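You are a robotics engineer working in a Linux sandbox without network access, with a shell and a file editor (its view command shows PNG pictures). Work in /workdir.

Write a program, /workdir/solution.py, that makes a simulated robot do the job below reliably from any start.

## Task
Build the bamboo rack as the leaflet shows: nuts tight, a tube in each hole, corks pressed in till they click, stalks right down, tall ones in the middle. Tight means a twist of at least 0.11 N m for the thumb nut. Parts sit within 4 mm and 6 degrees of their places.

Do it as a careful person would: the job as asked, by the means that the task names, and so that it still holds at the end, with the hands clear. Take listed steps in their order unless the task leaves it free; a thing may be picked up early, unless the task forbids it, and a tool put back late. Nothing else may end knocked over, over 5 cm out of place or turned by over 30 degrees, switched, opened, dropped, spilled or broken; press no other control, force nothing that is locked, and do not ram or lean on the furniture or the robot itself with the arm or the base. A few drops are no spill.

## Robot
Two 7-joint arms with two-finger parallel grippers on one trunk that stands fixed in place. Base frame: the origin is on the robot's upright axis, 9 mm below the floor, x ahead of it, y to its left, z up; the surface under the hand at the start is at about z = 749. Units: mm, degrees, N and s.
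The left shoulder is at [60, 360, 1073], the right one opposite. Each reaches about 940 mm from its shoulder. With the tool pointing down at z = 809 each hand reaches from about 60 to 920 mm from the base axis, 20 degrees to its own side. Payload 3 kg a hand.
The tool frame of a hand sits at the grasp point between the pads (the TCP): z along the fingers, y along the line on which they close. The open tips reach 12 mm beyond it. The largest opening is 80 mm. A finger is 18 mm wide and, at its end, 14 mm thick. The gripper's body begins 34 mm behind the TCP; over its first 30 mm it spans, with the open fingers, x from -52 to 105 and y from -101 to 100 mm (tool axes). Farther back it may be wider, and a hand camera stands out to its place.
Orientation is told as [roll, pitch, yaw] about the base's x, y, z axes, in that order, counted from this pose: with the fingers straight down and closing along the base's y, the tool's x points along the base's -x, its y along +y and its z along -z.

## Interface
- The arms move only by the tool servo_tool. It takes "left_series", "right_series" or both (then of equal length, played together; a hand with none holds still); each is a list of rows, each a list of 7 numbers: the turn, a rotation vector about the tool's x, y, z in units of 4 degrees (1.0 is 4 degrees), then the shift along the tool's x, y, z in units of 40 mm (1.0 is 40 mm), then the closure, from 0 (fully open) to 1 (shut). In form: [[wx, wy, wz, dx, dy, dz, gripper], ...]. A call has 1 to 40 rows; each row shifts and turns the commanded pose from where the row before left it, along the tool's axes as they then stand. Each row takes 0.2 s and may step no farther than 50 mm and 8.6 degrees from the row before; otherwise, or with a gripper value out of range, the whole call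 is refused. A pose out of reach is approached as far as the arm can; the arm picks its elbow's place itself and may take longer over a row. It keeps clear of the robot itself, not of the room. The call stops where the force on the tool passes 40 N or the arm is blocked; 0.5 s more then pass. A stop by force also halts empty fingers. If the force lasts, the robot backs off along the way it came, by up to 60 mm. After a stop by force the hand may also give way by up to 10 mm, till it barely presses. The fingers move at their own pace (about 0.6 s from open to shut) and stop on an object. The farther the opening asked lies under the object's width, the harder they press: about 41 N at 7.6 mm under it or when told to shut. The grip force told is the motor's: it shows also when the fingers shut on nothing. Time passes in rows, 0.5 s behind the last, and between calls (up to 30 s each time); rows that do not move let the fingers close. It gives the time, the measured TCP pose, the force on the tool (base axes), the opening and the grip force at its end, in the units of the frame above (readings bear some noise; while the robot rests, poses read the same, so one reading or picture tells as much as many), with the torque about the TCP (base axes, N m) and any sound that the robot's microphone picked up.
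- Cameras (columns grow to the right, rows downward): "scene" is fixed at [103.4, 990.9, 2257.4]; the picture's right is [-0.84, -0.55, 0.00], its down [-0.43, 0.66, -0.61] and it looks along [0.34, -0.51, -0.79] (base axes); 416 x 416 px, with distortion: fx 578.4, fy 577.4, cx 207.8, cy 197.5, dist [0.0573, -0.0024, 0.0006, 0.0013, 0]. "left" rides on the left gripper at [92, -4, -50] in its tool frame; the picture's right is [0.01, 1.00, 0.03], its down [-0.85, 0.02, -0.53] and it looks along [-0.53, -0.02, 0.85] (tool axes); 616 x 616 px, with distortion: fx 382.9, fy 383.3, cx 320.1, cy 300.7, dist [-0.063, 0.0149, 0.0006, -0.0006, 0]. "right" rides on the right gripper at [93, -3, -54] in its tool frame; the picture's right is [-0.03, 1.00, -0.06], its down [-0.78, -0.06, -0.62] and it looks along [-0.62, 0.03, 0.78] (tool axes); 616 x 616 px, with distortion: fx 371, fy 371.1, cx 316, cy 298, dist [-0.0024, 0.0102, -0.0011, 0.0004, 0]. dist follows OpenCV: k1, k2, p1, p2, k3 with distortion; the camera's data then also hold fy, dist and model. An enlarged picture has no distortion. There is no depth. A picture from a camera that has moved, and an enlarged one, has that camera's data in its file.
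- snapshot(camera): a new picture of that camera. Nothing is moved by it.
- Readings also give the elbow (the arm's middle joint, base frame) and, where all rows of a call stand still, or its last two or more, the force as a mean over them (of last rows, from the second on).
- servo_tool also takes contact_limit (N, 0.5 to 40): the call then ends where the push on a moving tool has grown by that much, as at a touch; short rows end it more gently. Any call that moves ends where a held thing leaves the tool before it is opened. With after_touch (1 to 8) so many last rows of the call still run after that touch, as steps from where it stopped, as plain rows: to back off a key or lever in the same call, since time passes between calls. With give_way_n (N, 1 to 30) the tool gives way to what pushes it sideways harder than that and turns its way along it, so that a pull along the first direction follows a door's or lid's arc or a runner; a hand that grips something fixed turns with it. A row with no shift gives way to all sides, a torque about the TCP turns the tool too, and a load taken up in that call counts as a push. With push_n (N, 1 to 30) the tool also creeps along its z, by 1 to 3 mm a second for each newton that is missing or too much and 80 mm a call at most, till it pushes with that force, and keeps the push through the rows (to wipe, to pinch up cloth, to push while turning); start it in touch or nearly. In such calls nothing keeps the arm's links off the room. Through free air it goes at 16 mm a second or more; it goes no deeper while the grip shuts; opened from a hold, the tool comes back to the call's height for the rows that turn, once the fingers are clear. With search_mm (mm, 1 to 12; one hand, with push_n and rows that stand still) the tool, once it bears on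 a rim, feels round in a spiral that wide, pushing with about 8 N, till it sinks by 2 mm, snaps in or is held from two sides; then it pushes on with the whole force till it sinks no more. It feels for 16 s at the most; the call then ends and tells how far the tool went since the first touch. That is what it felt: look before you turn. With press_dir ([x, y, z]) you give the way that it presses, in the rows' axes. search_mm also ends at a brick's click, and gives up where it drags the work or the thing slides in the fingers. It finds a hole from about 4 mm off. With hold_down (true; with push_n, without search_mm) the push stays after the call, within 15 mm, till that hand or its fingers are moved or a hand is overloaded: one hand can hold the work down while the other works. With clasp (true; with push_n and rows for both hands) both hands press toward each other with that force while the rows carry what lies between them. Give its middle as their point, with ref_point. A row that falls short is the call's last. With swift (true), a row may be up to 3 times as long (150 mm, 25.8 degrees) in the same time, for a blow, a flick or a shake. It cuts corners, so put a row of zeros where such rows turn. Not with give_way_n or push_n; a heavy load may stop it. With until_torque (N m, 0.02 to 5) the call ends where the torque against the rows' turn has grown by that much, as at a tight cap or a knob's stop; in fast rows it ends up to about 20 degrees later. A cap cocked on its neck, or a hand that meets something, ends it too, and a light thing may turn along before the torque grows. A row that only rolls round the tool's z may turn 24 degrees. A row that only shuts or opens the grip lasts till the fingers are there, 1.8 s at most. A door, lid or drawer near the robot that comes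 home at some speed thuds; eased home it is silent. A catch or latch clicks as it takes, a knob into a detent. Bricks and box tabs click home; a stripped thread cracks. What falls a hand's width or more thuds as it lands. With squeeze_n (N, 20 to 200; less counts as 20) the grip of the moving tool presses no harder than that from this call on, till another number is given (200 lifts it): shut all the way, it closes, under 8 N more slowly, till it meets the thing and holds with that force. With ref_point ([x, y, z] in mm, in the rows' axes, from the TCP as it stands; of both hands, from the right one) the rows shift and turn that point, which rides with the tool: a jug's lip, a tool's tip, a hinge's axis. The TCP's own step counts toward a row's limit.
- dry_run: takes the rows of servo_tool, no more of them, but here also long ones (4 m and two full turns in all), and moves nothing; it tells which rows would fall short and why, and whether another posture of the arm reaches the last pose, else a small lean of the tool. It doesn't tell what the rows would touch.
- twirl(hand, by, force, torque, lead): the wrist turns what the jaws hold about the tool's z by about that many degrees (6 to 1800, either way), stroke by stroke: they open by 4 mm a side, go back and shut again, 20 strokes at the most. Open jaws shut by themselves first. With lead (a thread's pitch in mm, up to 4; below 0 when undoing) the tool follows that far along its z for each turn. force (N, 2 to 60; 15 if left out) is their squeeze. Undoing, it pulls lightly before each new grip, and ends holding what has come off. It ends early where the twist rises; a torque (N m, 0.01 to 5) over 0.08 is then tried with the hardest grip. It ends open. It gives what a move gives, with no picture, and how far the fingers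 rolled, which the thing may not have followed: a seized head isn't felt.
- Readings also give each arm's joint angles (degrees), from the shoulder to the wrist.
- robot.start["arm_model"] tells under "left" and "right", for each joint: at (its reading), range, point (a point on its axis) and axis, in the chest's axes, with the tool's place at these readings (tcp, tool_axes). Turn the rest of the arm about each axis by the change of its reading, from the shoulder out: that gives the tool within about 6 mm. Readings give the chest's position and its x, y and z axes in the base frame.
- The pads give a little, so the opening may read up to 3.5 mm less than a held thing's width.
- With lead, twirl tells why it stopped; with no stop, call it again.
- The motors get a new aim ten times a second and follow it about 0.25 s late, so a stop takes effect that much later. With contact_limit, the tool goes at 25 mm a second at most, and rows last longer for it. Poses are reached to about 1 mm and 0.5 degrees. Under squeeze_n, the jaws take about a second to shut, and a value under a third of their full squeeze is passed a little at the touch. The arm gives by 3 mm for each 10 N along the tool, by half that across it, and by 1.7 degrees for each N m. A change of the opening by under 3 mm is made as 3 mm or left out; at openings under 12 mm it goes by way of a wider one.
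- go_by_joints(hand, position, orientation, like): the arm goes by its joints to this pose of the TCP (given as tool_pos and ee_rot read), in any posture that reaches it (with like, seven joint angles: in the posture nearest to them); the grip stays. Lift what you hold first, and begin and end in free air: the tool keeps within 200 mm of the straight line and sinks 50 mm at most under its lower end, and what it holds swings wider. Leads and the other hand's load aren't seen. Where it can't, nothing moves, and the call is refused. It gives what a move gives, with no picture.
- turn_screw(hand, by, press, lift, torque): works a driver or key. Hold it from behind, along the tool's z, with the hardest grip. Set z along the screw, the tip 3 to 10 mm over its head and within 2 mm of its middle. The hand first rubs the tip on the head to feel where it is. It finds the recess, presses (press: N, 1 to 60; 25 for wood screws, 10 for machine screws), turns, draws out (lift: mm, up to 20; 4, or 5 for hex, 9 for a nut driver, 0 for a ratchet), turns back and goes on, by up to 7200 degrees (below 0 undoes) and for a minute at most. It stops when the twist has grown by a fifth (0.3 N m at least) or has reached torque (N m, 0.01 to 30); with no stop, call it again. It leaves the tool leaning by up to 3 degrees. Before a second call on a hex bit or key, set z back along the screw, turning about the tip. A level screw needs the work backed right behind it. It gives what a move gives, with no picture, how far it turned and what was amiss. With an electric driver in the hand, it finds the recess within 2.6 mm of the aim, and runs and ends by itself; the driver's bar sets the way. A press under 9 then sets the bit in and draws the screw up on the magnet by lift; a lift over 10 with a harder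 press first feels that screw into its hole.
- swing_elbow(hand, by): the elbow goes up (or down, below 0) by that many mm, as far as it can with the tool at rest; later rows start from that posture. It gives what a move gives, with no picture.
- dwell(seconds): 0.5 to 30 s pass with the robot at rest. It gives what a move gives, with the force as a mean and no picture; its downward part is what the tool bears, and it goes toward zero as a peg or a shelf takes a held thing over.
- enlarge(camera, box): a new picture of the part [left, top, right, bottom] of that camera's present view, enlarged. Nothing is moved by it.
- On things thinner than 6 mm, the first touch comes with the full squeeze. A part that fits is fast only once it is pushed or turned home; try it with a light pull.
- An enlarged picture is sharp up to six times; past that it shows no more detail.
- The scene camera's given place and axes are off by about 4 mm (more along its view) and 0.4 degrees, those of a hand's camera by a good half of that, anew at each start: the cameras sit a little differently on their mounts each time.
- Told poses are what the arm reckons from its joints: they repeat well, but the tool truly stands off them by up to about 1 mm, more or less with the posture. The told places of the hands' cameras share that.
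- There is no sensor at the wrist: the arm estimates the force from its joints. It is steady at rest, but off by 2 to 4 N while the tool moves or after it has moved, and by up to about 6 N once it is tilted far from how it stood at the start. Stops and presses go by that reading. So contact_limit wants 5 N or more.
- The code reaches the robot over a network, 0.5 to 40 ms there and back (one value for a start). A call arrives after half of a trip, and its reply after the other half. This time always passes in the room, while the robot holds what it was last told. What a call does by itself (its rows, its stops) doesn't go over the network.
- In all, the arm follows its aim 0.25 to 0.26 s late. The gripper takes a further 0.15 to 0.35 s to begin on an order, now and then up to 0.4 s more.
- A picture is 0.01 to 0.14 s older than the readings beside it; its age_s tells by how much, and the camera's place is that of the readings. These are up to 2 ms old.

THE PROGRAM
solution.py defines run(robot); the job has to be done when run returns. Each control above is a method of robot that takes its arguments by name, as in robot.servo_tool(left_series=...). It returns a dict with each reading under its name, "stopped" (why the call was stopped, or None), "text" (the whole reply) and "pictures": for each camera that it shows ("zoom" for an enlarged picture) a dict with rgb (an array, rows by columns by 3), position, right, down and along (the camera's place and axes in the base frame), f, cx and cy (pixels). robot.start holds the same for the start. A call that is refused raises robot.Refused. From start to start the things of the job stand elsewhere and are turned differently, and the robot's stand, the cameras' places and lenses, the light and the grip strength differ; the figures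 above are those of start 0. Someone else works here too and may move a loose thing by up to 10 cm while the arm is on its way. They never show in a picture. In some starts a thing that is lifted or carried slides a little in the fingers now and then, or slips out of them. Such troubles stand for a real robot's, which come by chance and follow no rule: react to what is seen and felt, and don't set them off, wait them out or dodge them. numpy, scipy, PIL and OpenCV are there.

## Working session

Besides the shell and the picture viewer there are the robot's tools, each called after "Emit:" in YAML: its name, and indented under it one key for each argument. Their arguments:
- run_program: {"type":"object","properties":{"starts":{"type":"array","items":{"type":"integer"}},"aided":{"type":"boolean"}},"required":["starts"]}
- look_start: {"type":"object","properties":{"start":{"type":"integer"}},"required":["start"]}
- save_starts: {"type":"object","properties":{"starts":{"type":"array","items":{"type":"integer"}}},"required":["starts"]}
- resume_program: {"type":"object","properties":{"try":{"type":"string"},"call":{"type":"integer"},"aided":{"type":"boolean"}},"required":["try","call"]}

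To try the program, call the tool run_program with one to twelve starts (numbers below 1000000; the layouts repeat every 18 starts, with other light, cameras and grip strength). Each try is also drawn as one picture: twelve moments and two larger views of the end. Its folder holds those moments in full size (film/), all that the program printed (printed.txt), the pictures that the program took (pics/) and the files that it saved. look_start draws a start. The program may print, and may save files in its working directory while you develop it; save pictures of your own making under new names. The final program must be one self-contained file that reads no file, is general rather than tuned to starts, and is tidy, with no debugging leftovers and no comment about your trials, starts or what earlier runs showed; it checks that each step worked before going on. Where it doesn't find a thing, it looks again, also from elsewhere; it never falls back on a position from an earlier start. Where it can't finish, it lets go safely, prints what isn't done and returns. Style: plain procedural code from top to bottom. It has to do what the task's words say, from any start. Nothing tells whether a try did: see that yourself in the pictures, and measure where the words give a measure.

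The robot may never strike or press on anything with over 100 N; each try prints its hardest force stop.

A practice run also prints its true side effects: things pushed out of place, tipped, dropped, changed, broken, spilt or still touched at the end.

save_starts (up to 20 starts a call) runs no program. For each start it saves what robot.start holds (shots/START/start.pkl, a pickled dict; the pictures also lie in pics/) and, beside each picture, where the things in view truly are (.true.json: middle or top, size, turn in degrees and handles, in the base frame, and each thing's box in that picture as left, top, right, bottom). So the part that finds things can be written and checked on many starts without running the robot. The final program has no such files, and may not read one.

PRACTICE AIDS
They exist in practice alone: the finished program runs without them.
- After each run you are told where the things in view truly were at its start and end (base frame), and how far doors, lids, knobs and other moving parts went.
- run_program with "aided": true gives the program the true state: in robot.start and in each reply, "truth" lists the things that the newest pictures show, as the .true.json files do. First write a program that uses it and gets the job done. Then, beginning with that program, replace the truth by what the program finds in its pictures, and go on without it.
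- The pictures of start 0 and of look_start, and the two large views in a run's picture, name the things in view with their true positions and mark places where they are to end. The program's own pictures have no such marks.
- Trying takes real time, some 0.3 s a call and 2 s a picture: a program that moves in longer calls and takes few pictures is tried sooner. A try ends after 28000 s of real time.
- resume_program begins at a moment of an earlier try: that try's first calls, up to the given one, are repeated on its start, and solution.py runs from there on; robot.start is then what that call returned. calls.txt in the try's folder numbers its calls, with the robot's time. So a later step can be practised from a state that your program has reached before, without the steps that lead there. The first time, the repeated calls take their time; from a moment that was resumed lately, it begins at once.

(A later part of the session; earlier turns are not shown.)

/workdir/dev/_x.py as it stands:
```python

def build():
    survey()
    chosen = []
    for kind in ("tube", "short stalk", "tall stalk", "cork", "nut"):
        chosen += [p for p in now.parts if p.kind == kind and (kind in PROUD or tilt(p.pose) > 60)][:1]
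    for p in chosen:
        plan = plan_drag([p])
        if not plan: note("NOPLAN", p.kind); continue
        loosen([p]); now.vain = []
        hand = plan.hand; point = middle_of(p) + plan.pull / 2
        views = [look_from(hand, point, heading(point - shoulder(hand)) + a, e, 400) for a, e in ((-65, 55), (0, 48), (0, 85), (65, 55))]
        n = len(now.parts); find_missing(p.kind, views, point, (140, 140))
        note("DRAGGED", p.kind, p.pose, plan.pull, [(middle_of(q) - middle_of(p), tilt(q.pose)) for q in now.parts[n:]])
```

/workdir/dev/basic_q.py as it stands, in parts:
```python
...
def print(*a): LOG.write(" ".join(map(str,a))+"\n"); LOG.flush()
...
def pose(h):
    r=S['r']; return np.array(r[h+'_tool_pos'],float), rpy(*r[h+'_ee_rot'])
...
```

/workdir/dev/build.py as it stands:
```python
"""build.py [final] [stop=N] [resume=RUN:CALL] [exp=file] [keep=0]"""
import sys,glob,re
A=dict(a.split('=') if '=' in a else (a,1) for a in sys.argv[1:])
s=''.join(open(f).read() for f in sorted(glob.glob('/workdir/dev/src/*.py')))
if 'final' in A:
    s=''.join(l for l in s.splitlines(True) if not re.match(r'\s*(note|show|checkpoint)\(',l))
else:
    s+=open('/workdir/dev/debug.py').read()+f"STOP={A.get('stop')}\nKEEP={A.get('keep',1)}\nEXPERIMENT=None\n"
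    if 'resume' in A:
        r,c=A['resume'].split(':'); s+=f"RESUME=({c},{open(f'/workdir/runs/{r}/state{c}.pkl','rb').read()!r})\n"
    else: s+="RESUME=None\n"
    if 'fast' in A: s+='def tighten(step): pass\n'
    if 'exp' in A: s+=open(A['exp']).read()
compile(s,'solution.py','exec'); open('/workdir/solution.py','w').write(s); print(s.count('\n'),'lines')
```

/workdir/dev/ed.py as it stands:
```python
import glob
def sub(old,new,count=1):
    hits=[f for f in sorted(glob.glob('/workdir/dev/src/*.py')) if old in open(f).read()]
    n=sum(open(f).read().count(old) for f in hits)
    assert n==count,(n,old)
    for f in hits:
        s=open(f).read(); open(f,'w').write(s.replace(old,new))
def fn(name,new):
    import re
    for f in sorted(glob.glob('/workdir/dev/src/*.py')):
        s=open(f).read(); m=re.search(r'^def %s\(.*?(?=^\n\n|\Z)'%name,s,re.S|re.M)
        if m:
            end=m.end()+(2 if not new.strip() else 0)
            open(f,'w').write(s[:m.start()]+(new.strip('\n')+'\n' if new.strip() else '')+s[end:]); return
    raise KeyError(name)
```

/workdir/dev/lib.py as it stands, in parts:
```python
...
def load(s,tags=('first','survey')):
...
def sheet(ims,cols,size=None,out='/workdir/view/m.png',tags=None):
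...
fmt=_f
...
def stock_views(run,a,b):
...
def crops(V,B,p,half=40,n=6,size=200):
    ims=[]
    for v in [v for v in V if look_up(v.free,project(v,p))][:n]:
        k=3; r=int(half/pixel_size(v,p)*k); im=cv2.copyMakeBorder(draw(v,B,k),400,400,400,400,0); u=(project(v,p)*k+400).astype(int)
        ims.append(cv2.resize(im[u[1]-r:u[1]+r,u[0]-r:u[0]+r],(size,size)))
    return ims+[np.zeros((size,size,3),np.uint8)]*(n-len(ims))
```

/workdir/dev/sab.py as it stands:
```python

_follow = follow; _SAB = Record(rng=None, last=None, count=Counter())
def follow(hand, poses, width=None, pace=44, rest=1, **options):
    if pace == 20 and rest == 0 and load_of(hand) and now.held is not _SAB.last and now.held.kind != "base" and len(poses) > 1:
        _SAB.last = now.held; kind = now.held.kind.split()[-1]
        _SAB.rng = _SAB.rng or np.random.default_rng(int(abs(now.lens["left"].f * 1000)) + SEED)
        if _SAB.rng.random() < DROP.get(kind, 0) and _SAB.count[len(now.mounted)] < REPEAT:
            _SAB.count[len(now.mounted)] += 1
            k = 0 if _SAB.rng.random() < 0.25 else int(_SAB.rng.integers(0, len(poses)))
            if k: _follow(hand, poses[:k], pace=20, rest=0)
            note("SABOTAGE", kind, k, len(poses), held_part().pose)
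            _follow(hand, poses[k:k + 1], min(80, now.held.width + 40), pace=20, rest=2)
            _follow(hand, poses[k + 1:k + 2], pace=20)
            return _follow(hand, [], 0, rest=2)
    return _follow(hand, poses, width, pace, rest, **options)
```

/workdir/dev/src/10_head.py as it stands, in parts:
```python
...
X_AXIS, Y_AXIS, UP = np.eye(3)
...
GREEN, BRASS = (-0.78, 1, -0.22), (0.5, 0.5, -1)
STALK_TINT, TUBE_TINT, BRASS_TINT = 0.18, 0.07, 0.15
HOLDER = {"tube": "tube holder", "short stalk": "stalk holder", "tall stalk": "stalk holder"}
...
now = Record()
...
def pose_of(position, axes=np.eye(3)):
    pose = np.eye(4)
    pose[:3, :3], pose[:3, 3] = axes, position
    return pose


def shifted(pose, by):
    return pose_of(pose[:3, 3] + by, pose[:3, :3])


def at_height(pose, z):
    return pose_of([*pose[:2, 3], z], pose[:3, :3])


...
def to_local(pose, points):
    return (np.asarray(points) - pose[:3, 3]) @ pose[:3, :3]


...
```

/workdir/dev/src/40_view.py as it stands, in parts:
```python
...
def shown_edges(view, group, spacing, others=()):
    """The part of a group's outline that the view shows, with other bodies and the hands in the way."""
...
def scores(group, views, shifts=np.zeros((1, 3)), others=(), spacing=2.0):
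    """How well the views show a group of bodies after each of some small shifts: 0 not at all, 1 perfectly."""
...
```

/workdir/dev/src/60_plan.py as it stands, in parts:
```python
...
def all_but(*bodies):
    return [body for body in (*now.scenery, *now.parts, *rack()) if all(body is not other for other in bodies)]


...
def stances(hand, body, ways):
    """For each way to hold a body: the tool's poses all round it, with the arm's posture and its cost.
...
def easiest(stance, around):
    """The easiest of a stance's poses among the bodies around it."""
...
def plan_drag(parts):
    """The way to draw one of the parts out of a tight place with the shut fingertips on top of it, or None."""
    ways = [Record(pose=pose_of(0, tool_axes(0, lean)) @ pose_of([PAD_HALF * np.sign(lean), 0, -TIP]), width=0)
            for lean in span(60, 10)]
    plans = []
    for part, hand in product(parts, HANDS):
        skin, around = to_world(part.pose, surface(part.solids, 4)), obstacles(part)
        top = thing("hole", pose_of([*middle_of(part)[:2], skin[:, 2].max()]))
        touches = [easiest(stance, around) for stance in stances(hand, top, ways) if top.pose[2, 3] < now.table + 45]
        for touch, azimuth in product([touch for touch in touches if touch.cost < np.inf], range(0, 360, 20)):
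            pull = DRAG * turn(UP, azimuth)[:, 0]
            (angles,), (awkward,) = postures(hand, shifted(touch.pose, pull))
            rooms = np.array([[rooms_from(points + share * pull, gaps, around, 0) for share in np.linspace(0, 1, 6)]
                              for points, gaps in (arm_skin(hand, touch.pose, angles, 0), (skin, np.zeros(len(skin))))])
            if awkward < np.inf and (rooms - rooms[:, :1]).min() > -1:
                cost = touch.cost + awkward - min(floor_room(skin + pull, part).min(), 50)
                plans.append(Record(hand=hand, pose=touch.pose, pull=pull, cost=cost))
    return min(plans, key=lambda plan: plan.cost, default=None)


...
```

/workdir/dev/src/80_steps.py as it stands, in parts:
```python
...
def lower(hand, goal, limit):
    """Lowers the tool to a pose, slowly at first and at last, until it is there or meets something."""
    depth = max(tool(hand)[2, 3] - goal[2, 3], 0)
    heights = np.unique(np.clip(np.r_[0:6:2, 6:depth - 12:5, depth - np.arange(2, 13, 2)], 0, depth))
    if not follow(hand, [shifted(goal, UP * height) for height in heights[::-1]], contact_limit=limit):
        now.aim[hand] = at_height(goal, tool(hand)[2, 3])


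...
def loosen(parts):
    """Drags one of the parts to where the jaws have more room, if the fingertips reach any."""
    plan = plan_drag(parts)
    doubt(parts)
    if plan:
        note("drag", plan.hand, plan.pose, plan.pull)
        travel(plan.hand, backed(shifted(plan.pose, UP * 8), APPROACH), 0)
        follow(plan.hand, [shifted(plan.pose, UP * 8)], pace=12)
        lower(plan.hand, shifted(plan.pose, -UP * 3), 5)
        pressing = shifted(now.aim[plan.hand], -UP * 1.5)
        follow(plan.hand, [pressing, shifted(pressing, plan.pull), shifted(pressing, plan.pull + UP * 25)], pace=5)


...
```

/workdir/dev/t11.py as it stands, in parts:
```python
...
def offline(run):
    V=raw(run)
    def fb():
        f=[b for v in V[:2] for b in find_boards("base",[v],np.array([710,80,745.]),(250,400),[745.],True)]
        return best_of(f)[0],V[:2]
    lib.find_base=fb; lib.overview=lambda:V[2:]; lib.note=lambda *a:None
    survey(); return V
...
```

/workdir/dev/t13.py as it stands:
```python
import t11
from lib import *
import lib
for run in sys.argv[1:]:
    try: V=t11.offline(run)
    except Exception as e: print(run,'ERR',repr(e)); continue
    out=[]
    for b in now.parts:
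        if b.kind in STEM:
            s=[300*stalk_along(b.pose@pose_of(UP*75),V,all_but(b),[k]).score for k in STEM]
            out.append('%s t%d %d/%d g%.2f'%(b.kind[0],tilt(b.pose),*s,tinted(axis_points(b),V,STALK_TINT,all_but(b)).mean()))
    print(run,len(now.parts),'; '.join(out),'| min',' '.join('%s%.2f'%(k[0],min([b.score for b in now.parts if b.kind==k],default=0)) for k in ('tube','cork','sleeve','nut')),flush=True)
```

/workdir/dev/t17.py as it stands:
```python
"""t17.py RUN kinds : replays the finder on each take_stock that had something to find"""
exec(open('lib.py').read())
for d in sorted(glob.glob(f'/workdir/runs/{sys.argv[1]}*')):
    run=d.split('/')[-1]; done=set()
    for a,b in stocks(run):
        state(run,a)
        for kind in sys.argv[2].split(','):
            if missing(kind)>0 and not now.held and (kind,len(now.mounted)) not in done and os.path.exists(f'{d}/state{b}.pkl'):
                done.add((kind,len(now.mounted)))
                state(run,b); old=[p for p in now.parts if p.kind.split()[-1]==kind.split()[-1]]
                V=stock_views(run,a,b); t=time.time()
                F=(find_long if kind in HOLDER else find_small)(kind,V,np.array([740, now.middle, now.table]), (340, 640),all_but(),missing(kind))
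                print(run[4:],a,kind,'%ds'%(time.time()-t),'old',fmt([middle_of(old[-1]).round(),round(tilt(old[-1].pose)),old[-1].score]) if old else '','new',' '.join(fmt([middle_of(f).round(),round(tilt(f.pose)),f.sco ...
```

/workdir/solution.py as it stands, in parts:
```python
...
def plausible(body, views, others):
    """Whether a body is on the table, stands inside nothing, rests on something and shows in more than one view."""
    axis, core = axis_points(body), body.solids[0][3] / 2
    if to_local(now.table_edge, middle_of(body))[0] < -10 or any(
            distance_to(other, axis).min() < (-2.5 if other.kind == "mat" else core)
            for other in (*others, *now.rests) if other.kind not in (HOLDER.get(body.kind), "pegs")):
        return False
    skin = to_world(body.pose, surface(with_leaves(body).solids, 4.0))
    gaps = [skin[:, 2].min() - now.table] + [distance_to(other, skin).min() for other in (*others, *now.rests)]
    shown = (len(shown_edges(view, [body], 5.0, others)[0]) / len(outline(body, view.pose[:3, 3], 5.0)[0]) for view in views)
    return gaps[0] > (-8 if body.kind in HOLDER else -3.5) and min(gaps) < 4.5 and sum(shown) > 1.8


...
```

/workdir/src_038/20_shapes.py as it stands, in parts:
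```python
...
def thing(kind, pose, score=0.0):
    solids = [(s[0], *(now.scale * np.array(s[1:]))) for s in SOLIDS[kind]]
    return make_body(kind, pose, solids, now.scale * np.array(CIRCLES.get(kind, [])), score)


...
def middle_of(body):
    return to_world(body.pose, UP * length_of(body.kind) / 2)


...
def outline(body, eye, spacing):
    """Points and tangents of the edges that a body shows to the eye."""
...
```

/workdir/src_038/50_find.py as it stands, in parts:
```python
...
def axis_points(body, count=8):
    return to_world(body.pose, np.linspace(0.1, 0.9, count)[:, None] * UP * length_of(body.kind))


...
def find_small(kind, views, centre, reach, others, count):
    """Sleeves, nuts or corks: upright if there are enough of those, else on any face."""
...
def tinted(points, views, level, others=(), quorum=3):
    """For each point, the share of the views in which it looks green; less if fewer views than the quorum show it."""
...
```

```bash
cd /workdir/dev; cat > _e.py <<'EOF'
from ed import *
sub('''        top = thing("hole", pose_of([*middle_of(part)[:2], skin[:, 2].max()]))
        touches = [easiest(stance, around) for stance in stances(hand, top, ways) if top.pose[2, 3] < now.table + 45]
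''','''        crest = skin[np.hypot(*(skin - middle_of(part)).T[:2]) < 6, 2].max()
        top = thing("hole", at_height(pose_of(middle_of(part)), crest))
        touches = [easiest(stance, around) for stance in stances(hand, top, ways) if crest < now.table + 45]
''')
sub('''shifted(now.aim[plan.hand], -UP * 1.5)''','''shifted(now.aim[plan.hand], -UP * 2.2)''')
sub('''lower(plan.hand, shifted(plan.pose, -UP * 3), 5)''','''lower(plan.hand, shifted(plan.pose, -UP * 3), 6)''')
EOF
python3 _e.py; cat t11.py; nproc; (python3 t17.py 042_start2 "sleeve" & python3 t17.py 042_start0 "tube,short stalk" &  python3 t17.py 042_start2 "tube,short stalk" & python3 t17.py 042_start4 "tube,short stalk" & python3 t17.py 042_start5 "tube,short stalk" ; wait)
```

```text
import lib
from lib import *
def offline(run):
    V=raw(run)
    def fb():
        f=[b for v in V[:2] for b in find_boards("base",[v],np.array([710,80,745.]),(250,400),[745.],True)]
        return best_of(f)[0],V[:2]
    lib.find_base=fb; lib.overview=lambda:V[2:]; lib.note=lambda *a:None
    survey(); return V
if __name__=='__main__':
    for run in sys.argv[1:]:
        t=time.time(); V=offline(run); print(run,'%ds'%(time.time()-t),len(now.parts))
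        print('  '+'; '.join('%s %s t%d %.2f'%(b.kind,fmt(np.round(middle_of(b))),tilt(b.pose),b.score) for b in now.parts))
        pickle.dump((V,{k:v for k,v in vars(now).items()}),open(f'/tmp/{run}.pkl','wb'))
2
start2 431 tube 6s old [[678 386 755] 90 0.78] new [[678 386 755] 90 0.78] []
start41 286 tube 9s old [[727 421 806] 0 0.59] new [[727 421 806] 0 0.59] []
start0 249 tube 10s old [[730 131 762] 90 0.75] new [[730 131 762] 90 0.75] []
start29 417 tube 7s old [[839 110 788] 0 0.76] new [[839 110 788] 0 0.76] []
start41 400 tube 7s old [[894 264 752] 91 0.66] new [[894 264 752] 91 0.67] []
start0 515 short stalk 5s old [[582 -82 762] 90 0.67] new [[582 -81 766] 89 0.7] []
start29 891 short stalk 2s old [[842 -410 755] 90 0.64] new [[842 -410 755] 90 0.64] []
start0 610 short stalk 2s old [[648 -266 765] 89 0.65] new [[648 -266 764] 89 0.65] []
start0 754 short stalk 1s old [[671 -269 770] 87 0.68] new [[671 -268 770] 87 0.7] []
start2 69 sleeve 70s old [[681 186 756] 90 0.72] new [[681 186 756] 90 0.83] [0.45 0.39 0.39]
start21 88 sleeve 60s old [[685 381 756] 82 0.67] new [[684 377 757] 83 0.78] [0.78 0.77 0.76]
start24 67 sleeve 4s old [[647 143 764] 0 0.82] new [[647 143 764] 0 0.98] [0.42 0.36 0.34]
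start24 138 sleeve 4s old [[647 143 764] 0 0.83] new [[647 143 764] 0 0.99] [0.45 0.42 0.36]
start29 70 sleeve 79s old [[818 257 771] 0 0.75] new [[603 148 785] 0 0.97] [0.57 0.48 0.45]
start29 121 sleeve 4s old [[802 145 763] 0 0.85] new [[802 145 763] 0 1.05] []
```

```bash
cd /workdir/dev; cat > t19.py <<'EOF'
exec(open('lib.py').read())
V=stock_views('042_start21',88,128)
F=find_small('sleeve',V,np.array([740, now.middle, now.table]), (340, 640),all_but(),1)
for f in F: print(fmt([f.pose,middle_of(f),f.score]),to_local(now.rests[0].pose,middle_of(f))/now.scale)
B=all_but()+now.rests
sheet(crops(V[8:],B+F[:1],middle_of(F[0]),50,6,280)+crops(V[8:],[],middle_of(F[0]),50,6,280),6)
EOF
python3 t19.py
```

```text
[<[661.6 376.5 753.8] z[0.99 0.04 0.12] x6> [684.4 377.4 756.6] 0.78] [ -7.32 -14.88   9.55]
[<[663.9 275.2 752.1] z[0.99 0.03 0.13] x0> [686.8 276 755] 0.78] [ 96.44 -30.     7.95]
[<[844.1 243.6 754.8] z[-0.65 0.73 0.19] x130> [829.1 260.5 759.1] 0.77] [136.78 112.48  12.19]
[<[664 284.9 752.1] z[0.98 0.08 0.18] x7> [686.6 286.7 756.4] 0.76] [ 85.49 -28.32   9.33]
```

View /workdir/view/m.png

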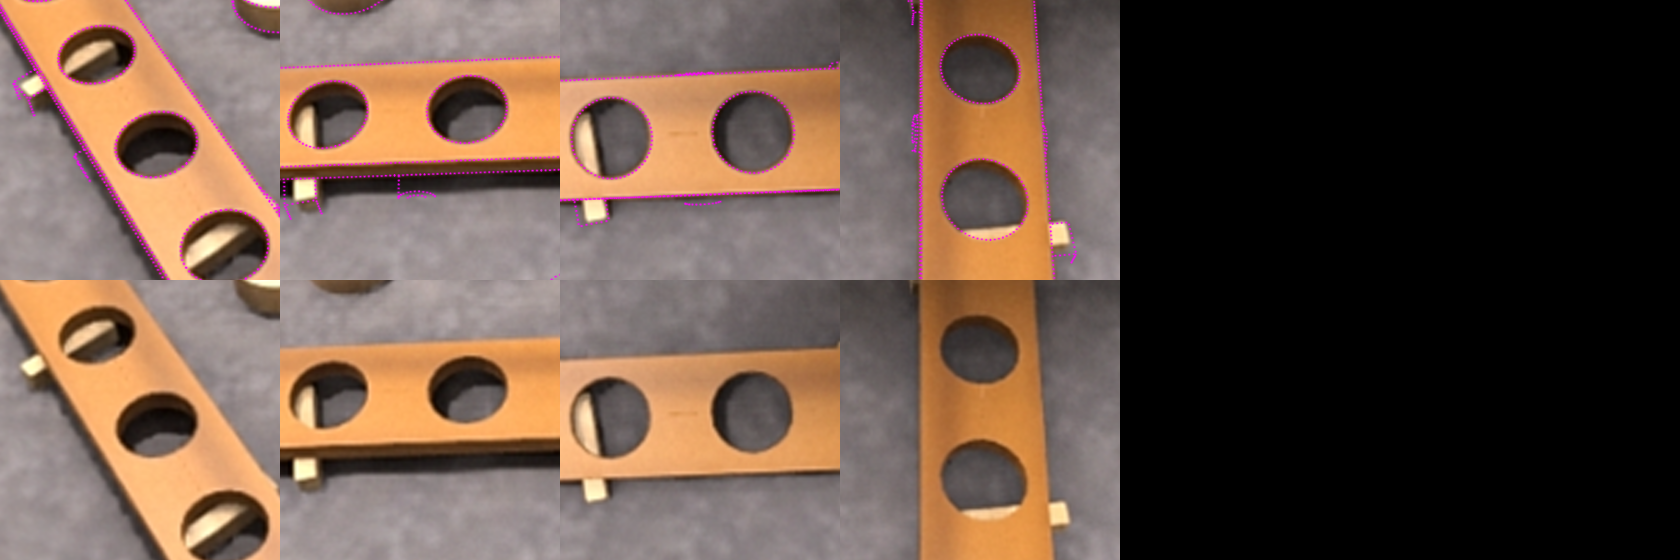

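```bash
cd /workdir/dev; cat > _e.py <<'EOF'
from ed import *
sub('''    shown = (len(shown_edges(view, [body], 5.0, others)[0]) / len(outline(body, view.pose[:3, 3], 5.0)[0]) for view in views)
    return gaps[0] > (-8 if body.kind in HOLDER else -3.5) and min(gaps) < 4.5 and sum(shown) > 1.8
''','''    shown = (len(shown_edges(view, [body], 5.0, others)[0]) > 0.5 * len(outline(body, view.pose[:3, 3], 5.0)[0])
             for view in views)
    return gaps[0] > (-8 if body.kind in HOLDER else -3.5) and min(gaps) < 4.5 and sum(shown) > 1
''')
EOF
python3 _e.py; sed -i 's/lib.note=lambda \*a:None/lib.note=lambda *a:None; lib.look_closer=lambda p:(print("  CLOSER",p.kind,fmt([p.pose,p.score])),[p])[1]/' t11.py
(python3 t17.py 042 "sleeve,nut,cork" > /tmp/a.txt 2>&1 & python3 t13.py 039_start82 039_start83 039_start84 039_start89 039_start90 039_start92 039_start95 039_start97 039_start105 039_start106 038_start73 038_start80 038_start81 > /tmp/b.txt 2>&1 ; wait); cat /tmp/a.txt /tmp/b.txt
```

```text
Still running in the background as job /tmp/bash_jobs.1000/41d5a70d164a (pid 11296).
```

```bash
cat /tmp/bash_jobs.1000/41d5a70d164a/rc 2>/dev/null; pgrep -af "t1[37].py"; cat /tmp/a.txt /tmp/b.txt
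```

```text
start0 92 sleeve 4s old [[737 219 782] 0 0.78] new [[737 218 782] 0 0.96] []
start0 431 cork 111s old [[644 -76 764] 95 0.61] new [[644 -76 764] 95 0.61] [0.42 0.37 0.36]
start1 69 sleeve 62s old [[615 196 754] 89 0.75] new [[615 196 754] 89 0.87] [0.51 0.48 0.41]
start2 69 sleeve 60s old [[681 186 756] 90 0.72] new [[681 186 756] 90 0.83] [0.45 0.4 0.39]
start2 191 nut 8s old [[535 -332 749] 0 0.72] new [[535 -332 749] 0 0.92] []
start2 259 nut 7s old [[677 -156 749] 0 0.8] new [[677 -156 749] 0 0.96] [0.36]
start2 525 cork 8s old [[947 145 753] 180 0.71] new [[947 145 753] 180 0.71] []
start2 628 cork 8s old [[727 -258 761] 0 0.89] new [[727 -258 761] 0 0.89] []
start21 88 sleeve 59s old [[685 381 756] 82 0.67] new [[829 261 759] 79 0.77] [0.54 0.47 0.44]
start24 67 sleeve 4s old [[647 143 764] 0 0.82] new [[647 143 764] 0 0.98] [0.42 0.36 0.34]
start24 138 sleeve 4s old [[647 143 764] 0 0.83] new [[647 143 764] 0 0.99] [0.45 0.42 0.36]
start24 239 nut 7s old [[593 -347 744] 0 0.72] new [[593 -347 744] 0 0.92] []
start24 349 nut 7s old [[639 -409 745] 0 0.78] new [[639 -409 745] 0 0.96] []
start24 506 cork 8s old [[656 -338 748] 0 0.88] new [[656 -338 748] 0 0.88] []
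start24 637 cork 9s old [[745 -463 748] 0 0.8] new [[745 -463 748] 0 0.8] []
start29 70 sleeve 78s old [[818 257 771] 0 0.75] new [[603 148 785] 0 0.97] [0.48 0.45 0.41]
start29 121 sleeve 3s old [[802 145 763] 0 0.85] new [[802 145 763] 0 1.05] []
start29 237 nut 7s old [[685 -180 753] 0 0.83] new [[685 -180 753] 0 0.96] []
start29 491 cork 9s old [[684 -215 749] 0 0.63] new [[728 -352 757] 0 0.85] [0.7]
start29 597 cork 9s old [[732 -188 756] 0 0.93] new [[731 -188 757] 0 0.93] []
start29 706 cork 9s old [[632 -79 747] 0 0.59] new [[634 -80 749] 180 0.71] []
start41 87 sleeve 4s old [[709 503 768] 0 0.74] new [[709 503 768] 0 0.92] [0.34]
start41 193 nut 8s old [[695 11 744] 0 0.72] new [[695 11 744] 0 0.89] []
start58 69 sleeve 4s old [[586 210 755] 0 0.84] new [[586 211 755] 0 1.02] [0.37 0.37]
start58 141 sleeve 4s old [[747 296 762] 0 0.78] new [[747 296 762] 0 0.96] [0.36]
start58 308 nut 94s old [[1067 90 742] 110 0.75] new [[725 -76 741] 87 0.52] [0.49 0.46 0.45]
039_start82 17 s t0 233/178 g0.98; t t0 156/215 g0.85; t t89 194/235 g0.93; s t0 169/122 g0.74 | min t0.53 c0.81 s0.90 n0.98
039_start83 17 t t0 207/279 g0.96; s t0 186/128 g0.84; t t88 202/243 g0.96; s t84 238/206 g0.97 | min t0.50 c0.77 s0.96 n0.86
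039_start84 17 t t0 200/271 g0.96; s t0 236/196 g0.96; s t0 203/155 g0.91; t t89 219/263 g0.99 | min t0.55 c0.84 s0.91 n0.89
039_start89 17 t t0 201/273 g0.94; s t0 186/135 g0.85; s t89 234/201 g0.96; t t85 202/228 g0.83 | min t0.51 c0.65 s0.96 n0.84
039_start90 17 s t0 228/178 g0.91; t t89 234/262 g0.96; s t83 237/200 g0.96; t t89 230/275 g0.93 | min t0.58 c0.88 s1.04 n0.93
039_start92 17 s t0 228/175 g0.93; s t0 201/163 g0.94; t t84 207/251 g0.98; t t89 234/276 g0.95 | min t0.52 c0.86 s0.95 n0.96
039_start95 17 t t0 154/228 g0.84; t t0 155/225 g0.85; s t0 231/174 g0.95; s t88 219/189 g0.96 | min t0.59 c0.78 s0.91 n0.87
  CLOSER nut [<[608.9 -159 752.2] z[-1 -0.03 0.01] x-179> 0.59]
039_start97 17 s t0 241/214 g0.98; t t0 209/270 g0.99; s t0 230/182 g0.98; t t87 236/268 g1.00 | min t0.59 c0.77 s1.02 n0.59
039_start105 17 s t0 178/124 g0.84; t t0 183/249 g0.93; s t88 229/190 g0.96; t t89 190/226 g0.87 | min t0.63 c0.78 s0.87 n0.97
039_start106 17 s t0 236/192 g0.98; t t0 159/233 g0.85; s t89 240/203 g0.99; t t87 228/263 g0.98 | min t0.60 c0.76 s0.98 n0.91
038_start73 17 t t0 207/285 g0.94; s t85 228/182 g0.94; s t0 193/154 g0.90; t t88 200/243 g0.93 | min t0.55 c0.80 s0.90 n0.89
038_start80 17 s t0 239/189 g0.96; t t0 210/279 g0.95; s t83 231/197 g0.96; t t87 211/252 g0.93 | min t0.56 c0.78 s0.98 n0.97
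```

```bash
cd /workdir/runs; grep " survey " 039_start97/log.txt | grep -o "\[nut[^>]*> [0-9.]*\]"; grep "plan nut" 039_start97/log.txt | cut -c1-200; grep "sighted nut" 039_start97/log.txt; ls 042_start58 | grep -v "^d[0-9]\|^state"; python3 - <<'EOF'
import pickle,glob,sys
sys.path.insert(0,'/workdir/dev')
for run in ('042_start58',):
    for n in sorted(int(f.split('state')[-1][:-4]) for f in glob.glob(f'/workdir/runs/{run}/state*.pkl'))[-3:]:
        s=pickle.load(open(f'/workdir/runs/{run}/state{n}.pkl','rb')); T=s['read'].get('truth'); T=T['things'] if isinstance(T,dict) else T
        print(n,[(t['name'],t['centre']) for t in T if 'nut' in t['name']])
EOF
```

```text
[nut <[644.5 -314.6 750.3] z[0 0 1] x0> 0.76]
[nut <[608.9 -159 752.2] z[-1 -0.03 0.01] x-179> 0.5]
calls.txt
film
film.png
log.txt
pics
printed.txt
solution.py
512 [('thumb nut', [602.0, 161.0, 821.0]), ('thumb nut', [724.0, -75.0, 741.0])]
554 [('thumb nut', [602.0, 161.0, 821.0]), ('thumb nut', [724.0, -75.0, 741.0])]
594 [('thumb nut', [602.0, 161.0, 821.0]), ('thumb nut', [724.0, -75.0, 741.0])]
```

```bash
cd /workdir/dev; cat > t19.py <<'EOF'
import t11,lib
from lib import *
V=t11.offline('039_start97'); pickle.dump((V,dict(vars(now))),open('/tmp/97.pkl','wb'))
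N=[p for p in now.parts if p.kind=='nut']
F=N[-1]
sheet(crops(V[2:],[F],middle_of(F),22,6,240)+crops(V[2:],[],middle_of(F),22,6,240),6)
print([round(scores([F],[v],others=all_but(F))[0],2) for v in V], tinted(axis_points(F),V,BRASS_TINT,colour=BRASS))
EOF
time python3 t19.py
```

```text
  CLOSER nut [<[608.9 -159 752.2] z[-1 -0.03 0.01] x-179> 0.59]
[np.float64(0.5), np.float64(0.47), np.float64(0.53), np.float64(0.47), np.float64(0.53), np.float64(0.52), np.float64(0.51), np.float64(0.42), np.float64(0.54), np.float64(0.28), np.float64(0.0), np.float64(0.0), np.float64(0.0), np.float64(0.18)] [0.41 0.61 0.6  0.33 0.19 0.3  0.52 0.62]
real	2m33.173s
user	2m32.056s
sys	0m1.768s
```

View /workdir/view/m.png

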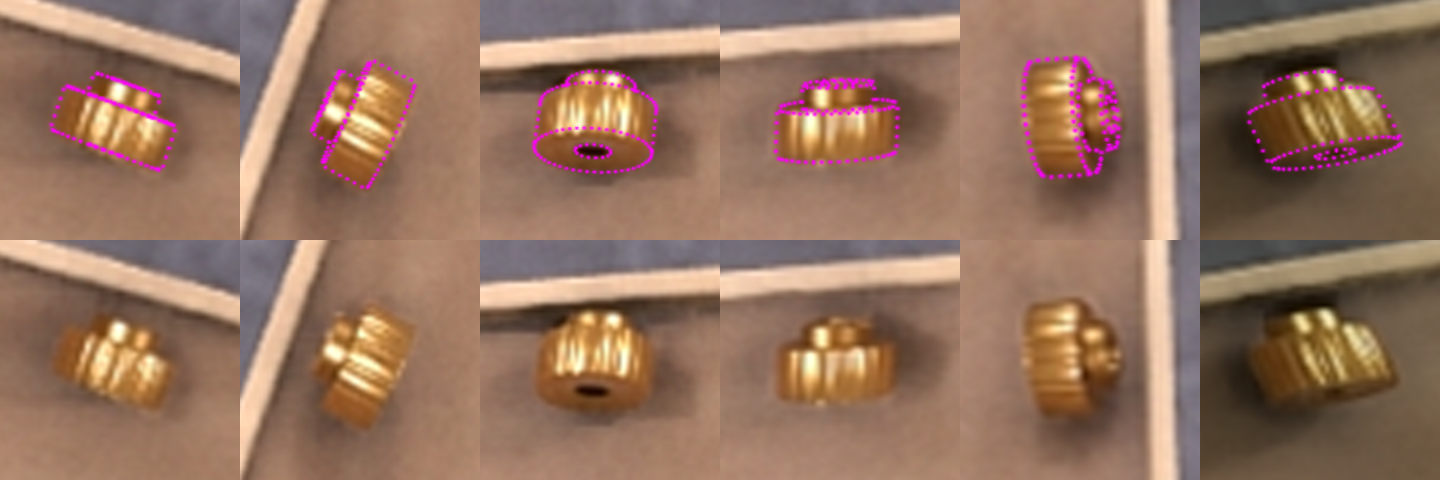

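```bash
cd /workdir/dev; (cat sab.py; echo 'SEED=2; REPEAT=1; DROP={"sleeve":.45,"nut":.5,"tube":.25,"cork":.3,"stalk":.3,"rail":.3}') > _x.py; python3 build.py fast exp=_x.py; cp -r src /workdir/src_046
```

```text
2192 lines
```

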